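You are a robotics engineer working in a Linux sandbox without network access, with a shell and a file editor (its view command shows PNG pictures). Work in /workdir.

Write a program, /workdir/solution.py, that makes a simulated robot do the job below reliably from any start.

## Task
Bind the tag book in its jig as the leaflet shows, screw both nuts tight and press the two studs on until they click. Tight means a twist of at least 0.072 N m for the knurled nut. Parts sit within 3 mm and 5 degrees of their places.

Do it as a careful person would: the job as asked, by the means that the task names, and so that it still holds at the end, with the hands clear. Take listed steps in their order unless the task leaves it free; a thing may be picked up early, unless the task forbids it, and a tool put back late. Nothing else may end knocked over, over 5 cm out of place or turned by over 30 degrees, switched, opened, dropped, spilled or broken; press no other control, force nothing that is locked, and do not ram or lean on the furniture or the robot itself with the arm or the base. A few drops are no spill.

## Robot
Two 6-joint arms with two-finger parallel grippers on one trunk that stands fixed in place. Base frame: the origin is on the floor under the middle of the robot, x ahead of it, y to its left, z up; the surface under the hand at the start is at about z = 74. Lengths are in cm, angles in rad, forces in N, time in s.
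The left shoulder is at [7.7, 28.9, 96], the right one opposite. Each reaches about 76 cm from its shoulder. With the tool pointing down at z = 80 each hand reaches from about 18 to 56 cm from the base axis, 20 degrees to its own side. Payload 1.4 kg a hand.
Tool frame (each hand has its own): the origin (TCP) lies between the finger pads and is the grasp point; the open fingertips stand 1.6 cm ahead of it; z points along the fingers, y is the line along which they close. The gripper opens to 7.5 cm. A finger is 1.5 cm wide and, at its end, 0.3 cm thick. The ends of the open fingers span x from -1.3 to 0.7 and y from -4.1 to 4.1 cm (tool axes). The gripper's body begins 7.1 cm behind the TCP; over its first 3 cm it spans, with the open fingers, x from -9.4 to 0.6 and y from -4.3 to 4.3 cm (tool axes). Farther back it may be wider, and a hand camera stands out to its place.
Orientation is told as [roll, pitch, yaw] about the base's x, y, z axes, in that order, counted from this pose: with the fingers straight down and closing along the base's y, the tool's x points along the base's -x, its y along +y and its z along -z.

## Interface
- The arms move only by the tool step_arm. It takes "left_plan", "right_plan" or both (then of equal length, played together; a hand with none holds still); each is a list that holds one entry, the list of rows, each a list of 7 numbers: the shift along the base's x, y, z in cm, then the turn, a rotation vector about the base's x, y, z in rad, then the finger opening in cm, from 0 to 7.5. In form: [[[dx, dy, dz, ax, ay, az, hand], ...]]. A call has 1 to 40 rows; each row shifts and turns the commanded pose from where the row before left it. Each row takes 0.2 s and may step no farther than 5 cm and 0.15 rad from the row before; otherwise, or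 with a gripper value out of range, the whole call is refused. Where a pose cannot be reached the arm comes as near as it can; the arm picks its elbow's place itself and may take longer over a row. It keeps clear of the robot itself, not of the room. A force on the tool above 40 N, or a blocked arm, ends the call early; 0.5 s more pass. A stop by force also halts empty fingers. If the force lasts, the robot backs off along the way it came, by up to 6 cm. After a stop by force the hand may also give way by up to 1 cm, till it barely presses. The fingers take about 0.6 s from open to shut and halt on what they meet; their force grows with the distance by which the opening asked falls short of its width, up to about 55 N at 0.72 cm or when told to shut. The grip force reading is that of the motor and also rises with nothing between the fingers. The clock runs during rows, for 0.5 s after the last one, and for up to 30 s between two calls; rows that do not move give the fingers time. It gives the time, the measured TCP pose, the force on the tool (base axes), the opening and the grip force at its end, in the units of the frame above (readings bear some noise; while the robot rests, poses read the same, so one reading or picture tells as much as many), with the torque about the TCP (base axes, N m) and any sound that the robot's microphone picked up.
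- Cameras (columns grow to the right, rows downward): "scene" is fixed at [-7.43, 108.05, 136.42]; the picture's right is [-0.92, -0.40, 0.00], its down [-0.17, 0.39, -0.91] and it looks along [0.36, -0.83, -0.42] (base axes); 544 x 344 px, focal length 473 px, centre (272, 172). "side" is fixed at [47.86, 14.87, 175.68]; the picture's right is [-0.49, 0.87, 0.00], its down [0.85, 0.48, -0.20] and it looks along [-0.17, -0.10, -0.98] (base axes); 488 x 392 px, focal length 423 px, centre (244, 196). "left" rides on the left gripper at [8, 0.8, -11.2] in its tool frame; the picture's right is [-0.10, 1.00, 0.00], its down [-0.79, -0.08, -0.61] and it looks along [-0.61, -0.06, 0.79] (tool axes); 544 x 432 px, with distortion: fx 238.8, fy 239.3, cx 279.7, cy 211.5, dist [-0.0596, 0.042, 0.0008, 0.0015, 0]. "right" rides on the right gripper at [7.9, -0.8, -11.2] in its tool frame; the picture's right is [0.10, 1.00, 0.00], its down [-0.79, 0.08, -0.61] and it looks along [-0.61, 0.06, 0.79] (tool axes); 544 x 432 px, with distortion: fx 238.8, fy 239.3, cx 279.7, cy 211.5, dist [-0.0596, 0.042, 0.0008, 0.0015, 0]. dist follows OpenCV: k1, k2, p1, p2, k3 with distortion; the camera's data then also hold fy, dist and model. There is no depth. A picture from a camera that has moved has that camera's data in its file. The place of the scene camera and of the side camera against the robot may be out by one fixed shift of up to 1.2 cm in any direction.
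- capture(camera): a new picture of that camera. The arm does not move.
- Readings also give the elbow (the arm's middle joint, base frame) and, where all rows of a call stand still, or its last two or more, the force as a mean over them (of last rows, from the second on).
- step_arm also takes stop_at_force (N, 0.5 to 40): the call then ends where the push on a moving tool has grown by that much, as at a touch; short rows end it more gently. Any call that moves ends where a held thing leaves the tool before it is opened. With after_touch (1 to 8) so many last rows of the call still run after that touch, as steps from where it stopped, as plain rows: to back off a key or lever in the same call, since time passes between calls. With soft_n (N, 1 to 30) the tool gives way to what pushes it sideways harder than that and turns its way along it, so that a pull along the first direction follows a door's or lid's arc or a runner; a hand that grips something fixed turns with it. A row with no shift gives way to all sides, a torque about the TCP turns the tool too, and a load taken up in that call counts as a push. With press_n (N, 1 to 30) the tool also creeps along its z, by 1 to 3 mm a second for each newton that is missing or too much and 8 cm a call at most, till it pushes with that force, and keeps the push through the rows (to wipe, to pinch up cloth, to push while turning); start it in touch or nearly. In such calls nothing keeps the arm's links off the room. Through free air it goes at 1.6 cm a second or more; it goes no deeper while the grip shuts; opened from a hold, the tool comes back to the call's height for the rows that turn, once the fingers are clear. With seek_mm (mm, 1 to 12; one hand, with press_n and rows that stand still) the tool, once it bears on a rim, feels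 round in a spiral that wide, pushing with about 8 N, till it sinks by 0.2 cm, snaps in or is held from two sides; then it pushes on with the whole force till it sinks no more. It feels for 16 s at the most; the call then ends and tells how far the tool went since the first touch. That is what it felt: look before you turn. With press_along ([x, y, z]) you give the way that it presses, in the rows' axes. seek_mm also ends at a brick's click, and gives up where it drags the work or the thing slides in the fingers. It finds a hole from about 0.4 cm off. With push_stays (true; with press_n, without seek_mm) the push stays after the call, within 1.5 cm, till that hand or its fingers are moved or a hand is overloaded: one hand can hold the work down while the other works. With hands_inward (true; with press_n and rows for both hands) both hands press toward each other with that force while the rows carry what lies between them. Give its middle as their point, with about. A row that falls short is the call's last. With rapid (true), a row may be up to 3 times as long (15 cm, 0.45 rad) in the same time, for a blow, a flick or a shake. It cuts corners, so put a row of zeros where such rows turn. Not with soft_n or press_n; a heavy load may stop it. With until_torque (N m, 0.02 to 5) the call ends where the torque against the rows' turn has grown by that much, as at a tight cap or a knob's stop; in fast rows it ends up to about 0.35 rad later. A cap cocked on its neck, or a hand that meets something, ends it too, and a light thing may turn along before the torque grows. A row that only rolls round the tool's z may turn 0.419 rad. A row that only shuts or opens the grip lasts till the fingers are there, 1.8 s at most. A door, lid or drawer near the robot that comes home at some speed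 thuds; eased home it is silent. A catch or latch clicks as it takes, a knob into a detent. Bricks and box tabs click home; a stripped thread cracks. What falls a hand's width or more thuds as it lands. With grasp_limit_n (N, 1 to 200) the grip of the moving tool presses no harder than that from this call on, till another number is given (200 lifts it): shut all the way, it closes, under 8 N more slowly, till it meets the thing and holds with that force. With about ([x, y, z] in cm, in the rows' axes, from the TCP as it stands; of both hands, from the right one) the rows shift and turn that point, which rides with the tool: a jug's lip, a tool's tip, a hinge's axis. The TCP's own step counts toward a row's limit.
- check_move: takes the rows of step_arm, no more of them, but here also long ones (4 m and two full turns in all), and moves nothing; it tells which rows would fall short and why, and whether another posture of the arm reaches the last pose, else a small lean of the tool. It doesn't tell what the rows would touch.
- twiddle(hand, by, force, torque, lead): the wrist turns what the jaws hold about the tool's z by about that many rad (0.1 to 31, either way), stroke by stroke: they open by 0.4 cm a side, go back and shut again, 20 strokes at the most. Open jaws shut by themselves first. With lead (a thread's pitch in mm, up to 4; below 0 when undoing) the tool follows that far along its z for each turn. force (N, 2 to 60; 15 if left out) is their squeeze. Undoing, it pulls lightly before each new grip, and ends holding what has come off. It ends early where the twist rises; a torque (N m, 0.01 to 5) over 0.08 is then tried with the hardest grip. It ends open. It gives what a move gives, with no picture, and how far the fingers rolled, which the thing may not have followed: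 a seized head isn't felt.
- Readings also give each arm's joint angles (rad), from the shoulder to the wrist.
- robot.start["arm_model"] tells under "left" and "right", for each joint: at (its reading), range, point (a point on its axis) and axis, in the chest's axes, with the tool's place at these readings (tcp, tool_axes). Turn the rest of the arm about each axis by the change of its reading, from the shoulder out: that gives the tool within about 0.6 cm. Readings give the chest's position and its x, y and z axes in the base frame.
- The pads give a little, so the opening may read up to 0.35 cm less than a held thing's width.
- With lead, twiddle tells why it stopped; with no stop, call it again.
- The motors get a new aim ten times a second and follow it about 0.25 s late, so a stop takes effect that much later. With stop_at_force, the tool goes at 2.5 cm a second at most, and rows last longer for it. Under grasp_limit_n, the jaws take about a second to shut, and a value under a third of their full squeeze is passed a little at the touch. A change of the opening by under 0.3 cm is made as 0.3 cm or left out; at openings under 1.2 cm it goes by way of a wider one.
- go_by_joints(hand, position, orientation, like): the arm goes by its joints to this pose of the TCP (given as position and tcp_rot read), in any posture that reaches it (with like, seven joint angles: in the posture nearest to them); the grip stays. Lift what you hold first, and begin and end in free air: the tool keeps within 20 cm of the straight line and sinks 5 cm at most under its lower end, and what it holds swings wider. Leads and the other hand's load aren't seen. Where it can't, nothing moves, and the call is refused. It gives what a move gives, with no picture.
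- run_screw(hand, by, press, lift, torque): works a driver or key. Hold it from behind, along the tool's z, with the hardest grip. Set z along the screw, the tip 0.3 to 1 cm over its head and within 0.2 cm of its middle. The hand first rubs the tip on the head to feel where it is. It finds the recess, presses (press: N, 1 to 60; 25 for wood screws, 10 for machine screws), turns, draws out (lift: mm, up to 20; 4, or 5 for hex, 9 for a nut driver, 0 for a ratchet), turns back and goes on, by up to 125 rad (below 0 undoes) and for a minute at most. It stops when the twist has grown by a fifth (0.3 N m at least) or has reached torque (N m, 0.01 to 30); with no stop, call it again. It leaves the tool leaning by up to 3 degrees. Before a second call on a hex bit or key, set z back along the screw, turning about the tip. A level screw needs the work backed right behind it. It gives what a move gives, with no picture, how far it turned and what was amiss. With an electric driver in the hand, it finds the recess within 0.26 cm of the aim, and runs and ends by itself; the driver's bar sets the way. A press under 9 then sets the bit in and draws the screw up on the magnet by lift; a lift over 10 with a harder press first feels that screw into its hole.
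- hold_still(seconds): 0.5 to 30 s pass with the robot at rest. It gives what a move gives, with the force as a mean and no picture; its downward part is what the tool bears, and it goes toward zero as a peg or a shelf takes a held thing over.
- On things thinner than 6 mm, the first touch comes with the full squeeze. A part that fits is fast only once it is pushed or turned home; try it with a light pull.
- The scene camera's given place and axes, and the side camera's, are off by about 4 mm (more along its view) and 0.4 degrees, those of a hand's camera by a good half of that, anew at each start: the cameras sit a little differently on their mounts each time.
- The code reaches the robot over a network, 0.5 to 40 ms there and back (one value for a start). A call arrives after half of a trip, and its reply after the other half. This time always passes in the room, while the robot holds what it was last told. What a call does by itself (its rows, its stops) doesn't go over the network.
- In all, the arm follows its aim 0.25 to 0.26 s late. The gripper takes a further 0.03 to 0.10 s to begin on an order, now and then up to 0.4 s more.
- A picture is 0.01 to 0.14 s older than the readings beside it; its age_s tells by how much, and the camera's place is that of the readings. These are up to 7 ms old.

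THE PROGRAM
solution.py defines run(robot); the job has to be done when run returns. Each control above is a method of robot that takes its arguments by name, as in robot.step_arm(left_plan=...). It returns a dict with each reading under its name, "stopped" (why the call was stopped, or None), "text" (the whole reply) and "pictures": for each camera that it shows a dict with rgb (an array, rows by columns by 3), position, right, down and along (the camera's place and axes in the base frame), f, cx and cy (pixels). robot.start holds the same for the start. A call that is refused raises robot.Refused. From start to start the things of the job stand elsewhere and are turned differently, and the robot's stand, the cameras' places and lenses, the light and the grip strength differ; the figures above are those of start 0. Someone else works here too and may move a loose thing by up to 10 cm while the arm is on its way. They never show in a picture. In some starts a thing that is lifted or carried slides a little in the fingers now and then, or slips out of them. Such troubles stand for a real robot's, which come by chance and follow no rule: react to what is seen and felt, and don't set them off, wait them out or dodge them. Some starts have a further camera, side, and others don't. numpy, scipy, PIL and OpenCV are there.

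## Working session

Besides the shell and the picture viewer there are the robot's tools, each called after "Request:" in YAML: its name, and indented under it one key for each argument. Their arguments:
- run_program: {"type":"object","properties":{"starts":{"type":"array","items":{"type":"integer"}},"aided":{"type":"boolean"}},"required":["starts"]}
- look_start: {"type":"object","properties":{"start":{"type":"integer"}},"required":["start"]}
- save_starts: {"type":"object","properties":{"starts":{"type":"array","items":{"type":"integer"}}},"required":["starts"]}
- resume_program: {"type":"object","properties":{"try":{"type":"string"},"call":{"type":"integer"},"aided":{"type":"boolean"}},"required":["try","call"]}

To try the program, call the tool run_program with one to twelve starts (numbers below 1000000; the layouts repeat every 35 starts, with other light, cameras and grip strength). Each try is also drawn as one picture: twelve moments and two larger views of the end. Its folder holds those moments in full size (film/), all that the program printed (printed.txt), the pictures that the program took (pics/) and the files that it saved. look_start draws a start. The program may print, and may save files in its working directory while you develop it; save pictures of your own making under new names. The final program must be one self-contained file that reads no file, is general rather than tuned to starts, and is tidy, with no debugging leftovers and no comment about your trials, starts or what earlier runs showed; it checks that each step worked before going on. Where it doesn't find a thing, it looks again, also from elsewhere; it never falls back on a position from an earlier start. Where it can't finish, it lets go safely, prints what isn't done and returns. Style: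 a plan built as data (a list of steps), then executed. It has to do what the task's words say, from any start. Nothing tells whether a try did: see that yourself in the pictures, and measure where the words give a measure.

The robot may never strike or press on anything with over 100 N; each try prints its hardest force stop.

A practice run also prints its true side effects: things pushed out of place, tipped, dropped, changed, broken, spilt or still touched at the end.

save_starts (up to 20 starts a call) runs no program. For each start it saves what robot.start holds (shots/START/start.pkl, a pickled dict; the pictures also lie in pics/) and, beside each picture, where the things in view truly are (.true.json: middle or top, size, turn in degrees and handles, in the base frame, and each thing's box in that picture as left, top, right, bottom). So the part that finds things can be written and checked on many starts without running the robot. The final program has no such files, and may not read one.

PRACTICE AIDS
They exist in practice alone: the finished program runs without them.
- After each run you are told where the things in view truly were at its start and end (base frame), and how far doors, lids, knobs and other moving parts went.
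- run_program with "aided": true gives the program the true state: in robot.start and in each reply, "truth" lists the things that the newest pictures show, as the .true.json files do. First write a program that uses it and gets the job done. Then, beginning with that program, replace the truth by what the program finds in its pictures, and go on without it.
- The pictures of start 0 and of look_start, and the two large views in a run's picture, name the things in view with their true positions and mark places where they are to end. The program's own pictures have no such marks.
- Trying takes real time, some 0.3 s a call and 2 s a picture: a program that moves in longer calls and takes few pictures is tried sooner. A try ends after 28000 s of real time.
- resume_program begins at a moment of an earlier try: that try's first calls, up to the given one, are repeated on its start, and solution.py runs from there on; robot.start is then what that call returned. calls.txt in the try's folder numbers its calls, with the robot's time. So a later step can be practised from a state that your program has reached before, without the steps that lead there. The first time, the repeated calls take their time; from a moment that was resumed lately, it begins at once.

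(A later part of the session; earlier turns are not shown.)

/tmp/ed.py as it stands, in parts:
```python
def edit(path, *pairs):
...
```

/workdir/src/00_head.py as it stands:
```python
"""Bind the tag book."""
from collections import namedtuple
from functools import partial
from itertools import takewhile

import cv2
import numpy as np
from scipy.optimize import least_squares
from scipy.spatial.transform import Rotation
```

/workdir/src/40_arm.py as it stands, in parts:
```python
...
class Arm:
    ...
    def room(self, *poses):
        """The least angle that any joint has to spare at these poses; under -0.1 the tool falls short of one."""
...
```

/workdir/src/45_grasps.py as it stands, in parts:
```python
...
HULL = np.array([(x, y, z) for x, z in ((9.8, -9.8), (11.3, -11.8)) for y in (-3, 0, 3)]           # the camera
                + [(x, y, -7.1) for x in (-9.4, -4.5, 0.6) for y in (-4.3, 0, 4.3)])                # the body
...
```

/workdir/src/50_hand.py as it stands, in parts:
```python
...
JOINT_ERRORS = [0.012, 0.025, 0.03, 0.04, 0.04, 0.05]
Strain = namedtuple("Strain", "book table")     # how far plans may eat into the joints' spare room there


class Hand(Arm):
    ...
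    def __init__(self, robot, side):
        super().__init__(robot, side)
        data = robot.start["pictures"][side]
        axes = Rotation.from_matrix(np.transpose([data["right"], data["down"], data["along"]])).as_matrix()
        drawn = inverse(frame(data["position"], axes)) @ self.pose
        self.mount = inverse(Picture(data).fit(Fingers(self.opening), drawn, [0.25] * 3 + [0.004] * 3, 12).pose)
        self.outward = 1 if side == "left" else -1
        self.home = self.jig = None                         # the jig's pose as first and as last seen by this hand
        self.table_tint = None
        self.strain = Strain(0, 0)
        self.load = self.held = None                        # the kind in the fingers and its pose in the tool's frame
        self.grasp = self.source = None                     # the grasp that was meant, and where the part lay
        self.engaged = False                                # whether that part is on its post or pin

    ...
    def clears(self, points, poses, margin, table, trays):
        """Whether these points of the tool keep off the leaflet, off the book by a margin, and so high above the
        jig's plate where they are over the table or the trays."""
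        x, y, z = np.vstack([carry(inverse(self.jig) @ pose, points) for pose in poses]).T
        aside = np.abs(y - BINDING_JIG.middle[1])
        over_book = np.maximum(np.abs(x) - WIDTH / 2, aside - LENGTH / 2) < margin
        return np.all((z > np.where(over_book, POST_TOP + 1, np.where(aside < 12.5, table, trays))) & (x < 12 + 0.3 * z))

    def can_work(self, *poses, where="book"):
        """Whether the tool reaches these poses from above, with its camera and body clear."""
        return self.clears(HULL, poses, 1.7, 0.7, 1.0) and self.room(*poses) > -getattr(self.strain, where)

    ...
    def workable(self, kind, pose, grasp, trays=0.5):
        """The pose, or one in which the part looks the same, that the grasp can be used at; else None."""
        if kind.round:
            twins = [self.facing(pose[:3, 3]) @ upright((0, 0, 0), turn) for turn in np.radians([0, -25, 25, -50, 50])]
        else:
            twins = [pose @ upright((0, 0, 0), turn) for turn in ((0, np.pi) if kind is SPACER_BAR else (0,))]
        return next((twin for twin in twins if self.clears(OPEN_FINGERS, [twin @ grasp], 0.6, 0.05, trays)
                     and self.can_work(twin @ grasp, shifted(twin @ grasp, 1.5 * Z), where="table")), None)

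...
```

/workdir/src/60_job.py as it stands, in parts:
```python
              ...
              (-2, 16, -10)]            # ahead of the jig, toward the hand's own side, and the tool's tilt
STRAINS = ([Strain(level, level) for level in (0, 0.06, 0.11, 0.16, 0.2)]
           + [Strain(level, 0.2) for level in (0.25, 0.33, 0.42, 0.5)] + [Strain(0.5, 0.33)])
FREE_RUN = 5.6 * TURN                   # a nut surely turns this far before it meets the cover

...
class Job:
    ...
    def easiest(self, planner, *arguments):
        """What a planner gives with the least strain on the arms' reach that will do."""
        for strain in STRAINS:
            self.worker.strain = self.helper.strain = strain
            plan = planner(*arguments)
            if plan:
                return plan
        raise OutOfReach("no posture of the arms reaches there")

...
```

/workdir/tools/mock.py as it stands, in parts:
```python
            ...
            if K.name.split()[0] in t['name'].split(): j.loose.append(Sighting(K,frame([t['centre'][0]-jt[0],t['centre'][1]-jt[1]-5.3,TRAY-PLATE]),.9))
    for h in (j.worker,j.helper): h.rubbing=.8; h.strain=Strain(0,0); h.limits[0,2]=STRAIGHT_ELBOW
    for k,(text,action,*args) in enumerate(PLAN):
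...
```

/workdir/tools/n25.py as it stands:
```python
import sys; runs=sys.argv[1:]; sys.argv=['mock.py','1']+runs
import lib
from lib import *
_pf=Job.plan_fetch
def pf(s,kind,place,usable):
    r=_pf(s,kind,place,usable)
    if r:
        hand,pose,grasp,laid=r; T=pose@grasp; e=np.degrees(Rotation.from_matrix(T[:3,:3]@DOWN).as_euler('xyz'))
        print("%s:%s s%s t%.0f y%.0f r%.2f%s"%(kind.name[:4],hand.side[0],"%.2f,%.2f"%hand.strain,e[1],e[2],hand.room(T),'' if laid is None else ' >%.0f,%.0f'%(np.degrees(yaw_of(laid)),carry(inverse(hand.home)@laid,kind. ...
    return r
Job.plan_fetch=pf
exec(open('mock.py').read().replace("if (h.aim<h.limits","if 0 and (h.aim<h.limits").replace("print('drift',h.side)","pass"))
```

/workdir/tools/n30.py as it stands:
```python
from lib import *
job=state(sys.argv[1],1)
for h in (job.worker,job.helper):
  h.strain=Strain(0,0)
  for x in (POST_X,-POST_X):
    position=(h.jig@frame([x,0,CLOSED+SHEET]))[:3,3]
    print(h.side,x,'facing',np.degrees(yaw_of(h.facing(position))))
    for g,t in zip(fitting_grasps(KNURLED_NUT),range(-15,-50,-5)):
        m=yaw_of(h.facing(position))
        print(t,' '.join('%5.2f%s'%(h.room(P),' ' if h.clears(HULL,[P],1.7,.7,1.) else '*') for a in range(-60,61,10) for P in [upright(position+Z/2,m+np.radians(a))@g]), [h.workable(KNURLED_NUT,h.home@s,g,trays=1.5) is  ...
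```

Request:
run_program:
  starts: [204,182,189,190,195,201,205,208,209,179]
  aided: true

```text
start 204: the program ran to its end; ended at 0 s after 0 calls; force stops 0; side effects: none; picture: runs/036_start204/film.png
truly, at the start (base frame, cm): spacer bar middle [55.9, 27.9, 75.0], turned -87.0 degrees; pink page middle [57.3, 16.8, 76.0], turned -83.0 degrees; spacer bar middle [46.3, -39.3, 75.0], turned -98.0 degrees; cream page middle [47.7, -28.2, 76.0], turned -97.0 degrees; spacer bar middle [46.8, 26.8, 75.0], turned -81.0 degrees; gold page middle [48.2, 15.7, 76.0], turned -83.0 degrees; spacer bar middle [55.5, -40.4, 75.0], turned -92.0 degrees; teal front cover middle [56.9, -29.3, 75.9], turned -97.0 degrees; knurled nut middle [63.6, 14.5, 75.3], turned -83.0 degrees; knurled nut middle [63.2, -27.1, 75.3], turned -97.0 degrees; red rose stud middle [63.5, 21.1, 75.6], turned -83.0 degrees; blue jewel stud middle [62.9, -33.6, 75.3], turned -97.0 degrees; cover tray middle [53.4, -32.9, 74.7], turned -97.0 degrees; page tray middle [53.8, 20.4, 74.7], turned -83.0 degrees; back cover middle [57.0, -4.0, 78.2], turned -90.0 degrees; binding jig middle [57.0, -4.0, 74.8], turned -90.0 degrees
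truly, at the end (base frame, cm): spacer bar middle [55.9, 27.9, 75.0], turned -87.0 degrees; pink page middle [57.3, 16.8, 76.0], turned -83.0 degrees; spacer bar middle [46.3, -39.3, 75.0], turned -98.0 degrees; cream page middle [47.7, -28.2, 76.0], turned -97.0 degrees; spacer bar middle [46.8, 26.8, 75.0], turned -81.0 degrees; gold page middle [48.2, 15.7, 76.0], turned -83.0 degrees; spacer bar middle [55.5, -40.4, 75.0], turned -92.0 degrees; teal front cover middle [56.9, -29.3, 75.9], turned -97.0 degrees; knurled nut middle [63.6, 14.5, 75.3], turned -83.0 degrees; knurled nut middle [63.2, -27.1, 75.3], turned -97.0 degrees; red rose stud middle [63.5, 21.1, 75.6], turned -83.0 degrees; blue jewel stud middle [62.9, -33.6, 75.3], turned -97.0 degrees; cover tray middle [53.4, -32.9, 74.7], turned -97.0 degrees; page tray middle [53.8, 20.4, 74.7], turned -83.0 degrees; back cover middle [57.0, -4.0, 78.2], turned -90.0 degrees; binding jig middle [57.0, -4.0, 74.8], turned -90.0 degrees
[] 0 ob))
                                           ~~~~~~^^^^^
  File "solution.py", line 1648, in freeze
    b = io.BytesIO(); P(b).dump(job); return b.getvalue()
                      ~~~~~~~~~^^^^^
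_pickle.PicklingError: Can't pickle <class '<run_path>.Strain'>: import of module '<run_path>' failed

0 s

start 182: the program ran to its end; ended at 0 s after 0 calls; force stops 0; side effects: none; picture: runs/036_start182/film.png
truly, at the start (base frame, cm): spacer bar middle [52.2, 28.9, 75.0], turned -92.0 degrees; pink page middle [52.7, 17.7, 76.0], turned -88.0 degrees; spacer bar middle [40.5, -37.1, 75.0], turned -95.0 degrees; cream page middle [41.3, -26.0, 76.0], turned -94.0 degrees; spacer bar middle [43.0, 28.5, 75.0], turned -86.0 degrees; gold page middle [43.5, 17.3, 76.0], turned -88.0 degrees; spacer bar middle [49.7, -37.8, 75.0], turned -89.0 degrees; teal front cover middle [50.5, -26.6, 75.9], turned -94.0 degrees; knurled nut middle [58.8, 15.0, 75.3], turned -88.0 degrees; knurled nut middle [56.7, -24.0, 75.3], turned -94.0 degrees; red rose stud middle [59.2, 21.5, 75.6], turned -88.0 degrees; blue jewel stud middle [56.7, -30.6, 75.3], turned -94.0 degrees; page tray middle [49.5, 21.6, 74.7], turned -88.0 degrees; cover tray middle [47.2, -30.4, 74.7], turned -94.0 degrees; pink t-shirt middle [66.5, 50.7, 76.2], its own corners (two of the hem, then the upper outer ends) [[68.8, 45.6, 74.3], [65.9, 51.1, 74.2], [72.7, 53.9, 74.1], [55.0, 46.3, 74.1]], the middle of its top edge [63.0, 55.2, 74.2], 22% lying open
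truly, at the end (base frame, cm): spacer bar middle [52.2, 28.9, 75.0], turned -92.0 degrees; pink page middle [52.7, 17.7, 76.0], turned -88.0 degrees; spacer bar middle [40.5, -37.1, 75.0], turned -95.0 degrees; cream page middle [41.3, -26.0, 76.0], turned -94.0 degrees; spacer bar middle [43.0, 28.5, 75.0], turned -86.0 degrees; gold page middle [43.5, 17.3, 76.0], turned -88.0 degrees; spacer bar middle [49.7, -37.8, 75.0], turned -89.0 degrees; teal front cover middle [50.5, -26.6, 75.9], turned -94.0 degrees; knurled nut middle [58.8, 15.0, 75.3], turned -88.0 degrees; knurled nut middle [56.7, -24.0, 75.3], turned -94.0 degrees; red rose stud middle [59.2, 21.5, 75.6], turned -88.0 degrees; blue jewel stud middle [56.7, -30.6, 75.3], turned -94.0 degrees; page tray middle [49.5, 21.6, 74.7], turned -88.0 degrees; cover tray middle [47.2, -30.4, 74.7], turned -94.0 degrees; pink t-shirt middle [66.5, 50.7, 76.2], its own corners (two of the hem, then the upper outer ends) [[68.8, 45.6, 74.3], [65.9, 51.1, 74.2], [72.7, 53.9, 74.1], [55.0, 46.3, 74.1]], the middle of its top edge [63.0, 55.2, 74.2], 22% lying open
[] 0 ob))
                                           ~~~~~~^^^^^
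  File "solution.py", line 1648, in freeze
    b = io.BytesIO(); P(b).dump(job); return b.getvalue()
                      ~~~~~~~~~^^^^^
_pickle.PicklingError: Can't pickle <class '<run_path>.Strain'>: import of module '<run_path>' failed

0 s

start 189: the program ran to its end; ended at 0 s after 0 calls; force stops 0; side effects: none; picture: runs/036_start189/film.png
truly, at the start (base frame, cm): spacer bar middle [51.7, 33.3, 75.0], turned -89.0 degrees; pink page middle [52.6, 22.2, 76.0], turned -85.0 degrees; spacer bar middle [41.0, -32.9, 75.0], turned -98.0 degrees; cream page middle [42.2, -21.8, 76.0], turned -97.0 degrees; spacer bar middle [42.5, 32.6, 75.0], turned -83.0 degrees; gold page middle [43.5, 21.4, 76.0], turned -85.0 degrees; spacer bar middle [50.1, -34.0, 75.0], turned -92.0 degrees; teal front cover middle [51.4, -22.9, 75.9], turned -97.0 degrees; knurled nut middle [58.9, 19.7, 75.3], turned -85.0 degrees; knurled nut middle [57.7, -20.6, 75.3], turned -97.0 degrees; red rose stud middle [59.0, 26.3, 75.6], turned -85.0 degrees; blue jewel stud middle [57.4, -27.1, 75.3], turned -97.0 degrees; cover tray middle [47.9, -26.5, 74.7], turned -97.0 degrees; back cover middle [52.0, 1.0, 78.2], turned -90.0 degrees; binding jig middle [52.0, 1.0, 74.8], turned -90.0 degrees; page tray middle [49.3, 25.9, 74.7], turned -85.0 degrees
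truly, at the end (base frame, cm): spacer bar middle [51.7, 33.3, 75.0], turned -89.0 degrees; pink page middle [52.6, 22.2, 76.0], turned -85.0 degrees; spacer bar middle [41.0, -32.9, 75.0], turned -98.0 degrees; cream page middle [42.2, -21.8, 76.0], turned -97.0 degrees; spacer bar middle [42.5, 32.6, 75.0], turned -83.0 degrees; gold page middle [43.5, 21.4, 76.0], turned -85.0 degrees; spacer bar middle [50.1, -34.0, 75.0], turned -92.0 degrees; teal front cover middle [51.4, -22.9, 75.9], turned -97.0 degrees; knurled nut middle [58.9, 19.7, 75.3], turned -85.0 degrees; knurled nut middle [57.7, -20.6, 75.3], turned -97.0 degrees; red rose stud middle [59.0, 26.3, 75.6], turned -85.0 degrees; blue jewel stud middle [57.4, -27.1, 75.3], turned -97.0 degrees; cover tray middle [47.9, -26.5, 74.7], turned -97.0 degrees; back cover middle [52.0, 1.0, 78.2], turned -90.0 degrees; binding jig middle [52.0, 1.0, 74.8], turned -90.0 degrees; page tray middle [49.3, 25.9, 74.7], turned -85.0 degrees
[] 0 ob))
                                           ~~~~~~^^^^^
  File "solution.py", line 1648, in freeze
    b = io.BytesIO(); P(b).dump(job); return b.getvalue()
                      ~~~~~~~~~^^^^^
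_pickle.PicklingError: Can't pickle <class '<run_path>.Strain'>: import of module '<run_path>' failed

0 s

start 190: the program ran to its end; ended at 0 s after 0 calls; force stops 0; side effects: none; picture: runs/036_start190/film.png
truly, at the start (base frame, cm): spacer bar middle [49.4, 40.5, 75.0], turned -83.0 degrees; pink page middle [51.6, 29.5, 76.0], turned -79.0 degrees; spacer bar middle [41.8, -30.5, 75.0], turned -89.0 degrees; cream page middle [41.4, -19.3, 76.0], turned -88.0 degrees; spacer bar middle [40.4, 38.7, 75.0], turned -77.0 degrees; gold page middle [42.6, 27.7, 76.0], turned -79.0 degrees; spacer bar middle [51.0, -30.2, 75.0], turned -83.0 degrees; teal front cover middle [50.6, -19.0, 75.9], turned -88.0 degrees; knurled nut middle [58.1, 27.8, 75.3], turned -79.0 degrees; knurled nut middle [56.6, -15.8, 75.3], turned -88.0 degrees; red rose stud middle [57.5, 34.3, 75.6], turned -79.0 degrees; blue jewel stud middle [57.2, -22.3, 75.3], turned -88.0 degrees; back cover middle [52.0, 6.0, 78.2], turned -90.0 degrees; binding jig middle [52.0, 6.0, 74.8], turned -90.0 degrees; page tray middle [47.9, 32.9, 74.7], turned -79.0 degrees; cover tray middle [47.8, -23.1, 74.7], turned -88.0 degrees
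truly, at the end (base frame, cm): spacer bar middle [49.4, 40.5, 75.0], turned -83.0 degrees; pink page middle [51.6, 29.5, 76.0], turned -79.0 degrees; spacer bar middle [41.8, -30.5, 75.0], turned -89.0 degrees; cream page middle [41.4, -19.3, 76.0], turned -88.0 degrees; spacer bar middle [40.4, 38.7, 75.0], turned -77.0 degrees; gold page middle [42.6, 27.7, 76.0], turned -79.0 degrees; spacer bar middle [51.0, -30.2, 75.0], turned -83.0 degrees; teal front cover middle [50.6, -19.0, 75.9], turned -88.0 degrees; knurled nut middle [58.1, 27.8, 75.3], turned -79.0 degrees; knurled nut middle [56.6, -15.8, 75.3], turned -88.0 degrees; red rose stud middle [57.5, 34.3, 75.6], turned -79.0 degrees; blue jewel stud middle [57.2, -22.3, 75.3], turned -88.0 degrees; back cover middle [52.0, 6.0, 78.2], turned -90.0 degrees; binding jig middle [52.0, 6.0, 74.8], turned -90.0 degrees; page tray middle [47.9, 32.9, 74.7], turned -79.0 degrees; cover tray middle [47.8, -23.1, 74.7], turned -88.0 degrees
[] 0 ob))
                                           ~~~~~~^^^^^
  File "solution.py", line 1648, in freeze
    b = io.BytesIO(); P(b).dump(job); return b.getvalue()
                      ~~~~~~~~~^^^^^
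_pickle.PicklingError: Can't pickle <class '<run_path>.Strain'>: import of module '<run_path>' failed

0 s

start 195: the program ran to its end; ended at 0 s after 0 calls; force stops 0; side effects: none; picture: runs/036_start195/film.png
truly, at the start (base frame, cm): spacer bar middle [56.0, 31.7, 75.0], turned -94.0 degrees; pink page middle [56.0, 20.5, 76.0], turned -90.0 degrees; spacer bar middle [46.8, -39.7, 75.0], turned -91.0 degrees; cream page middle [46.8, -28.5, 76.0], turned -90.0 degrees; spacer bar middle [46.8, 31.7, 75.0], turned -88.0 degrees; gold page middle [46.8, 20.5, 76.0], turned -90.0 degrees; spacer bar middle [56.0, -39.7, 75.0], turned -85.0 degrees; teal front cover middle [56.0, -28.5, 75.9], turned -90.0 degrees; knurled nut middle [62.0, 17.5, 75.3], turned -90.0 degrees; knurled nut middle [62.0, -25.5, 75.3], turned -90.0 degrees; red rose stud middle [62.7, 24.0, 75.6], turned -90.0 degrees; blue jewel stud middle [62.5, -32.0, 75.3], turned -90.0 degrees; page tray middle [53.0, 24.5, 74.7], turned -90.0 degrees; cover tray middle [53.0, -32.5, 74.7], turned -90.0 degrees
truly, at the end (base frame, cm): spacer bar middle [56.0, 31.7, 75.0], turned -94.0 degrees; pink page middle [56.0, 20.5, 76.0], turned -90.0 degrees; spacer bar middle [46.8, -39.7, 75.0], turned -91.0 degrees; cream page middle [46.8, -28.5, 76.0], turned -90.0 degrees; spacer bar middle [46.8, 31.7, 75.0], turned -88.0 degrees; gold page middle [46.8, 20.5, 76.0], turned -90.0 degrees; spacer bar middle [56.0, -39.7, 75.0], turned -85.0 degrees; teal front cover middle [56.0, -28.5, 75.9], turned -90.0 degrees; knurled nut middle [62.0, 17.5, 75.3], turned -90.0 degrees; knurled nut middle [62.0, -25.5, 75.3], turned -90.0 degrees; red rose stud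 middle [62.7, 24.0, 75.6], turned -90.0 degrees; blue jewel stud middle [62.5, -32.0, 75.3], turned -90.0 degrees; page tray middle [53.0, 24.5, 74.7], turned -90.0 degrees; cover tray middle [53.0, -32.5, 74.7], turned -90.0 degrees
[] 0 ob))
                                           ~~~~~~^^^^^
  File "solution.py", line 1648, in freeze
    b = io.BytesIO(); P(b).dump(job); return b.getvalue()
                      ~~~~~~~~~^^^^^
_pickle.PicklingError: Can't pickle <class '<run_path>.Strain'>: import of module '<run_path>' failed

0 s

start 201: the program ran to its end; ended at 0 s after 0 calls; force stops 0; side effects: none; picture: runs/036_start201/film.png
truly, at the start (base frame, cm): spacer bar middle [47.9, 40.2, 75.0], turned -93.0 degrees; pink page middle [48.1, 29.0, 76.0], turned -89.0 degrees; spacer bar middle [36.7, -30.4, 75.0], turned -90.0 degrees; cream page middle [36.4, -19.2, 76.0], turned -89.0 degrees; spacer bar middle [38.7, 40.0, 75.0], turned -87.0 degrees; gold page middle [38.9, 28.8, 76.0], turned -89.0 degrees; spacer bar middle [45.9, -30.1, 75.0], turned -84.0 degrees; teal front cover middle [45.6, -18.9, 75.9], turned -89.0 degrees; knurled nut middle [54.2, 26.1, 75.3], turned -89.0 degrees; knurled nut middle [51.6, -15.8, 75.3], turned -89.0 degrees; red rose stud middle [54.7, 32.6, 75.6], turned -89.0 degrees; blue jewel stud middle [52.2, -22.3, 75.3], turned -89.0 degrees; page tray middle [45.1, 32.9, 74.7], turned -89.0 degrees; cover tray middle [42.7, -23.0, 74.7], turned -89.0 degrees; pink t-shirt middle [61.5, 60.7, 76.2], its own corners (two of the hem, then the upper outer ends) [[63.8, 55.6, 74.3], [60.9, 61.1, 74.2], [67.7, 63.9, 74.1], [50.0, 56.3, 74.1]], the middle of its top edge [58.0, 65.2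, 74.2], 22% lying open
truly, at the end (base frame, cm): spacer bar middle [47.9, 40.2, 75.0], turned -93.0 degrees; pink page middle [48.1, 29.0, 76.0], turned -89.0 degrees; spacer bar middle [36.7, -30.4, 75.0], turned -90.0 degrees; cream page middle [36.4, -19.2, 76.0], turned -89.0 degrees; spacer bar middle [38.7, 40.0, 75.0], turned -87.0 degrees; gold page middle [38.9, 28.8, 76.0], turned -89.0 degrees; spacer bar middle [45.9, -30.1, 75.0], turned -84.0 degrees; teal front cover middle [45.6, -18.9, 75.9], turned -89.0 degrees; knurled nut middle [54.2, 26.1, 75.3], turned -89.0 degrees; knurled nut middle [51.6, -15.8, 75.3], turned -89.0 degrees; red rose stud middle [54.7, 32.6, 75.6], turned -89.0 degrees; blue jewel stud middle [52.2, -22.3, 75.3], turned -89.0 degrees; page tray middle [45.1, 32.9, 74.7], turned -89.0 degrees; cover tray middle [42.7, -23.0, 74.7], turned -89.0 degrees; pink t-shirt middle [61.5, 60.7, 76.2], its own corners (two of the hem, then the upper outer ends) [[63.8, 55.6, 74.3], [60.9, 61.1, 74.2], [67.7, 63.9, 74.1], [50.0, 56.3, 74.1]], the middle of its top edge [58.0, 65.2, 74.2], 22% lying open
[] 0 ob))
                                           ~~~~~~^^^^^
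  File "solution.py", line 1648, in freeze
    b = io.BytesIO(); P(b).dump(job); return b.getvalue()
                      ~~~~~~~~~^^^^^
_pickle.PicklingError: Can't pickle <class '<run_path>.Strain'>: import of module '<run_path>' failed

0 s

start 205: the program ran to its end; ended at 0 s after 0 calls; force stops 0; side effects: none; picture: runs/036_start205/film.png
truly, at the start (base frame, cm): spacer bar middle [46.8, 32.4, 75.0], turned -93.0 degrees; pink page middle [46.9, 21.2, 76.0], turned -89.0 degrees; spacer bar middle [35.8, -33.0, 75.0], turned -105.0 degrees; cream page middle [38.5, -22.1, 76.0], turned -104.0 degrees; spacer bar middle [37.6, 32.3, 75.0], turned -87.0 degrees; gold page middle [37.7, 21.1, 76.0], turned -89.0 degrees; spacer bar middle [44.7, -35.2, 75.0], turned -99.0 degrees; teal front cover middle [47.5, -24.4, 75.9], turned -104.0 degrees; knurled nut middle [52.9, 18.3, 75.3], turned -89.0 degrees; knurled nut middle [54.0, -22.9, 75.3], turned -104.0 degrees; red rose stud middle [53.5, 24.8, 75.6], turned -89.0 degrees; blue jewel stud middle [52.9, -29.3, 75.3], turned -104.0 degrees; cover tray middle [43.6, -27.5, 74.7], turned -104.0 degrees; page tray middle [43.8, 25.2, 74.7], turned -89.0 degrees; back cover middle [47.0, 1.0, 78.2], turned -90.0 degrees; binding jig middle [47.0, 1.0, 74.8], turned -90.0 degrees
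truly, at the end (base frame, cm): spacer bar middle [46.8, 32.4, 75.0], turned -93.0 degrees; pink page middle [46.9, 21.2, 76.0], turned -89.0 degrees; spacer bar middle [35.8, -33.0, 75.0], turned -105.0 degrees; cream page middle [38.5, -22.1, 76.0], turned -104.0 degrees; spacer bar middle [37.6, 32.3, 75.0], turned -87.0 degrees; gold page middle [37.7, 21.1, 76.0], turned -89.0 degrees; spacer bar middle [44.7, -35.2, 75.0], turned -99.0 degrees; teal front cover middle [47.5, -24.4, 75.9], turned -104.0 degrees; knurled nut middle [52.9, 18.3, 75.3], turned -89.0 degrees; knurled nut middle [54.0, -22.9, 75.3], turned -104.0 degrees; red rose stud middle [53.5, 24.8, 75.6], turned -89.0 degrees; blue jewel stud middle [52.9, -29.3, 75.3], turned -104.0 degrees; cover tray middle [43.6, -27.5, 74.7], turned -104.0 degrees; page tray middle [43.8, 25.2, 74.7], turned -89.0 degrees; back cover middle [47.0, 1.0, 78.2], turned -90.0 degrees; binding jig middle [47.0, 1.0, 74.8], turned -90.0 degrees
[] 0 ob))
                                           ~~~~~~^^^^^
  File "solution.py", line 1648, in freeze
    b = io.BytesIO(); P(b).dump(job); return b.getvalue()
                      ~~~~~~~~~^^^^^
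_pickle.PicklingError: Can't pickle <class '<run_path>.Strain'>: import of module '<run_path>' failed

0 s

start 208: the program ran to its end; ended at 0 s after 0 calls; force stops 0; side effects: none; picture: runs/036_start208/film.png
truly, at the start (base frame, cm): spacer bar middle [52.1, 32.2, 75.0], turned -87.0 degrees; pink page middle [53.4, 21.1, 76.0], turned -83.0 degrees; spacer bar middle [40.3, -34.6, 75.0], turned -100.0 degrees; cream page middle [42.1, -23.5, 76.0], turned -99.0 degrees; spacer bar middle [43.0, 31.2, 75.0], turned -81.0 degrees; gold page middle [44.3, 20.0, 76.0], turned -83.0 degrees; spacer bar middle [49.4, -36.1, 75.0], turned -94.0 degrees; teal front cover middle [51.2, -25.1, 75.9], turned -99.0 degrees; knurled nut middle [59.7, 18.8, 75.3], turned -83.0 degrees; knurled nut middle [57.6, -23.1, 75.3], turned -99.0 degrees; red rose stud middle [59.6, 25.3, 75.6], turned -83.0 degrees; blue jewel stud middle [57.0, -29.6, 75.3], turned -99.0 degrees; cover tray middle [47.6, -28.5, 74.7], turned -99.0 degrees; page tray middle [50.0, 24.7, 74.7], turned -83.0 degrees; back cover middle [52.0, -4.0, 78.2], turned -90.0 degrees; binding jig middle [52.0, -4.0, 74.8], turned -90.0 degrees
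truly, at the end (base frame, cm): spacer bar middle [52.1, 32.2, 75.0], turned -87.0 degrees; pink page middle [53.4, 21.1, 76.0], turned -83.0 degrees; spacer bar middle [40.3, -34.6, 75.0], turned -100.0 degrees; cream page middle [42.1, -23.5, 76.0], turned -99.0 degrees; spacer bar middle [43.0, 31.2, 75.0], turned -81.0 degrees; gold page middle [44.3, 20.0, 76.0], turned -83.0 degrees; spacer bar middle [49.4, -36.1, 75.0], turned -94.0 degrees; teal front cover middle [51.2, -25.1, 75.9], turned -99.0 degrees; knurled nut middle [59.7, 18.8, 75.3], turned -83.0 degrees; knurled nut middle [57.6, -23.1, 75.3], turned -99.0 degrees; red rose stud middle [59.6, 25.3, 75.6], turned -83.0 degrees; blue jewel stud middle [57.0, -29.6, 75.3], turned -99.0 degrees; cover tray middle [47.6, -28.5, 74.7], turned -99.0 degrees; page tray middle [50.0, 24.7, 74.7], turned -83.0 degrees; back cover middle [52.0, -4.0, 78.2], turned -90.0 degrees; binding jig middle [52.0, -4.0, 74.8], turned -90.0 degrees
[] 0 ob))
                                           ~~~~~~^^^^^
  File "solution.py", line 1648, in freeze
    b = io.BytesIO(); P(b).dump(job); return b.getvalue()
                      ~~~~~~~~~^^^^^
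_pickle.PicklingError: Can't pickle <class '<run_path>.Strain'>: import of module '<run_path>' failed

0 s

start 209: the program ran to its end; ended at 0 s after 0 calls; force stops 0; side effects: none; picture: runs/036_start209/film.png
truly, at the start (base frame, cm): spacer bar middle [46.7, 37.6, 75.0], turned -98.0 degrees; pink page middle [45.8, 26.5, 76.0], turned -94.0 degrees; spacer bar middle [36.2, -24.1, 75.0], turned -92.0 degrees; cream page middle [36.5, -12.9, 76.0], turned -91.0 degrees; spacer bar middle [37.5, 38.3, 75.0], turned -92.0 degrees; gold page middle [36.6, 27.2, 76.0], turned -94.0 degrees; spacer bar middle [45.4, -24.3, 75.0], turned -86.0 degrees; teal front cover middle [45.7, -13.1, 75.9], turned -91.0 degrees; knurled nut middle [51.5, 23.0, 75.3], turned -94.0 degrees; knurled nut middle [51.8, -10.3, 75.3], turned -91.0 degrees; red rose stud middle [52.7, 29.4, 75.6], turned -94.0 degrees; blue jewel stud middle [52.1, -16.8, 75.3], turned -91.0 degrees; back cover middle [47.0, 6.0, 78.2], turned -90.0 degrees; binding jig middle [47.0, 6.0, 74.8], turned -90.0 degrees; page tray middle [43.1, 30.7, 74.7], turned -94.0 degrees; cover tray middle [42.6, -17.1, 74.7], turned -91.0 degrees
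truly, at the end (base frame, cm): spacer bar middle [46.7, 37.6, 75.0], turned -98.0 degrees; pink page middle [45.8, 26.5, 76.0], turned -94.0 degrees; spacer bar middle [36.2, -24.1, 75.0], turned -92.0 degrees; cream page middle [36.5, -12.9, 76.0], turned -91.0 degrees; spacer bar middle [37.5, 38.3, 75.0], turned -92.0 degrees; gold page middle [36.6, 27.2, 76.0], turned -94.0 degrees; spacer bar middle [45.4, -24.3, 75.0], turned -86.0 degrees; teal front cover middle [45.7, -13.1, 75.9], turned -91.0 degrees; knurled nut middle [51.5, 23.0, 75.3], turned -94.0 degrees; knurled nut middle [51.8, -10.3, 75.3], turned -91.0 degrees; red rose stud middle [52.7, 29.4, 75.6], turned -94.0 degrees; blue jewel stud middle [52.1, -16.8, 75.3], turned -91.0 degrees; back cover middle [47.0, 6.0, 78.2], turned -90.0 degrees; binding jig middle [47.0, 6.0, 74.8], turned -90.0 degrees; page tray middle [43.1, 30.7, 74.7], turned -94.0 degrees; cover tray middle [42.6, -17.1, 74.7], turned -91.0 degrees
[] 0 ob))
                                           ~~~~~~^^^^^
  File "solution.py", line 1648, in freeze
    b = io.BytesIO(); P(b).dump(job); return b.getvalue()
                      ~~~~~~~~~^^^^^
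_pickle.PicklingError: Can't pickle <class '<run_path>.Strain'>: import of module '<run_path>' failed

0 s

start 179: the program ran to its end; ended at 0 s after 0 calls; force stops 0; side effects: none; picture: runs/036_start179/film.png
truly, at the start (base frame, cm): spacer bar middle [55.7, 36.1, 75.0], turned -93.0 degrees; pink page middle [56.0, 24.9, 76.0], turned -89.0 degrees; spacer bar middle [46.5, -31.6, 75.0], turned -95.0 degrees; cream page middle [47.2, -20.4, 76.0], turned -94.0 degrees; spacer bar middle [46.5, 35.9, 75.0], turned -87.0 degrees; gold page middle [46.8, 24.7, 76.0], turned -89.0 degrees; spacer bar middle [55.7, -32.2, 75.0], turned -89.0 degrees; teal front cover middle [56.4, -21.0, 75.9], turned -94.0 degrees; knurled nut middle [62.0, 22.0, 75.3], turned -89.0 degrees; knurled nut middle [62.6, -18.4, 75.3], turned -94.0 degrees; red rose stud middle [62.5, 28.6, 75.6], turned -89.0 degrees; blue jewel stud middle [62.6, -24.9, 75.3], turned -94.0 degrees; cover tray middle [53.1, -24.8, 74.7], turned -94.0 degrees; page tray middle [52.9, 28.8, 74.7], turned -89.0 degrees; back cover middle [57.0, 1.0, 78.2], turned -90.0 degrees; binding jig middle [57.0, 1.0, 74.8], turned -90.0 degrees
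truly, at the end (base frame, cm): spacer bar middle [55.7, 36.1, 75.0], turned -93.0 degrees; pink page middle [56.0, 24.9, 76.0], turned -89.0 degrees; spacer bar middle [46.5, -31.6, 75.0], turned -95.0 degrees; cream page middle [47.2, -20.4, 76.0], turned -94.0 degrees; spacer bar middle [46.5, 35.9, 75.0], turned -87.0 degrees; gold page middle [46.8, 24.7, 76.0], turned -89.0 degrees; spacer bar middle [55.7, -32.2, 75.0], turned -89.0 degrees; teal front cover middle [56.4, -21.0, 75.9], turned -94.0 degrees; knurled nut middle [62.0, 22.0, 75.3], turned -89.0 degrees; knurled nut middle [62.6, -18.4, 75.3], turned -94.0 degrees; red rose stud middle [62.5, 28.6, 75.6], turned -89.0 degrees; blue jewel stud middle [62.6, -24.9, 75.3], turned -94.0 degrees; cover tray middle [53.1, -24.8, 74.7], turned -94.0 degrees; page tray middle [52.9, 28.8, 74.7], turned -89.0 degrees; back cover middle [57.0, 1.0, 78.2], turned -90.0 degrees; binding jig middle [57.0, 1.0, 74.8], turned -90.0 degrees
[] 0 ob))
                                           ~~~~~~^^^^^
  File "solution.py", line 1648, in freeze
    b = io.BytesIO(); P(b).dump(job); return b.getvalue()
                      ~~~~~~~~~^^^^^
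_pickle.PicklingError: Can't pickle <class '<run_path>.Strain'>: import of module '<run_path>' failed

0 s
```

```bash
cd /workdir/tools; python3 - <<'E'
from ed import edit
edit('60_job.py',
("""        for strain in STRAINS:
            self.worker.strain = self.helper.strain = strain
""","""        for strains in STRAINS:
            for hand in (self.worker, self.helper):
                hand.book_strain, hand.table_strain = strains
"""),
("""STRAINS = ([Strain(level, level) for level in (0, 0.06, 0.11, 0.16, 0.2)]
           + [Strain(level, 0.2) for level in (0.25, 0.33, 0.42, 0.5)] + [Strain(0.5, 0.33)])
""","""STRAINS = [(0, 0), (0.06, 0.06), (0.11, 0.11), (0.16, 0.16), (0.2, 0.2), (0.25, 0.2), (0.33, 0.2), (0.42, 0.2),
           (0.5, 0.2), (0.5, 0.33)]     # at the book and at the table
"""))
edit('50_hand.py',
("""Strain = namedtuple("Strain", "book table")     # how far plans may eat into the joints' spare room there
""",""),
("""        self.strain = Strain(0, 0)
""","""        self.book_strain = self.table_strain = 0.0          # how far plans may eat into the joints' spare room
"""),
("""    def can_work(self, *poses, where="book"):""","""    def can_work(self, *poses, at_book=True):"""),
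("""        return self.clears(HULL, poses, 1.7, 0.7, 1.0) and self.room(*poses) > -getattr(self.strain, where)""","""        strain = self.book_strain if at_book else self.table_strain
        return self.clears(HULL, poses, 1.7, 0.7, 1.0) and self.room(*poses) > -strain"""),
("""where="table")""","""at_book=False)"""))
edit('00_head.py',("from collections import namedtuple\n",""))
E
sed -i 's/"%.2f,%.2f"%hand.strain/"%.2f,%.2f"%(hand.book_strain,hand.table_strain)/' n25.py; sed -i 's/h.strain=Strain(0,0);/h.book_strain=h.table_strain=0;/' mock.py n30.py
python3 n25.py 035:168; cd ..; ./build.sh "MOST=2000"; rm -rf runs/036_*
```

```text
spac:l s0.00,0.00 t-20 y86 r0.78 | pink:l s0.00,0.00 t-20 y-89 r0.19 | spac:l s0.00,0.00 t-20 y93 r0.74 | crea:r s0.00,0.00 t-20 y85 r0.73 >0,-6 | crea:l s0.00,0.00 t-20 y-90 r0.68 | spac:r s0.00,0.00 t-20 y90 r0.38 >0,-7 | spac:l s0.00,0.00 t-20 y-90 r0.82 | gold:l s0.00,0.00 t-20 y-90 r0.12 | spac:r s0.00,0.00 t-20 y-95 r0.21 >0,-7 | spac:l s0.00,0.00 t-20 y-90 r0.82 | fron:r s0.00,0.00 t-20 y86 r0.75 >0,-6 | fron:l s0.00,0.00 t-20 y-90 r0.68 | nut:l s0.00,0.00 t-15 y-3 r0.72 | nut:r s0.00,0.00 t-20 y16 r0.71 >51,-7 | nut:l s0.00,0.00 t-15 y-43 r0.85 | rose:l s0.00,0.00 t-20 y5 r0.81 | jewe:r s0.00,0.00 t-20 y9 r0.80 >51,-7 | jewe:l s0.00,0.00 t-15 y-43 r0.85 | 035:168 ['27l', '26l', '30l', '48l', '47l', '27l', '49l', '46l', '131l', '120l', '25l', '50l', '6l'] rows 4357 cpu 10
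1674 solution.py
```

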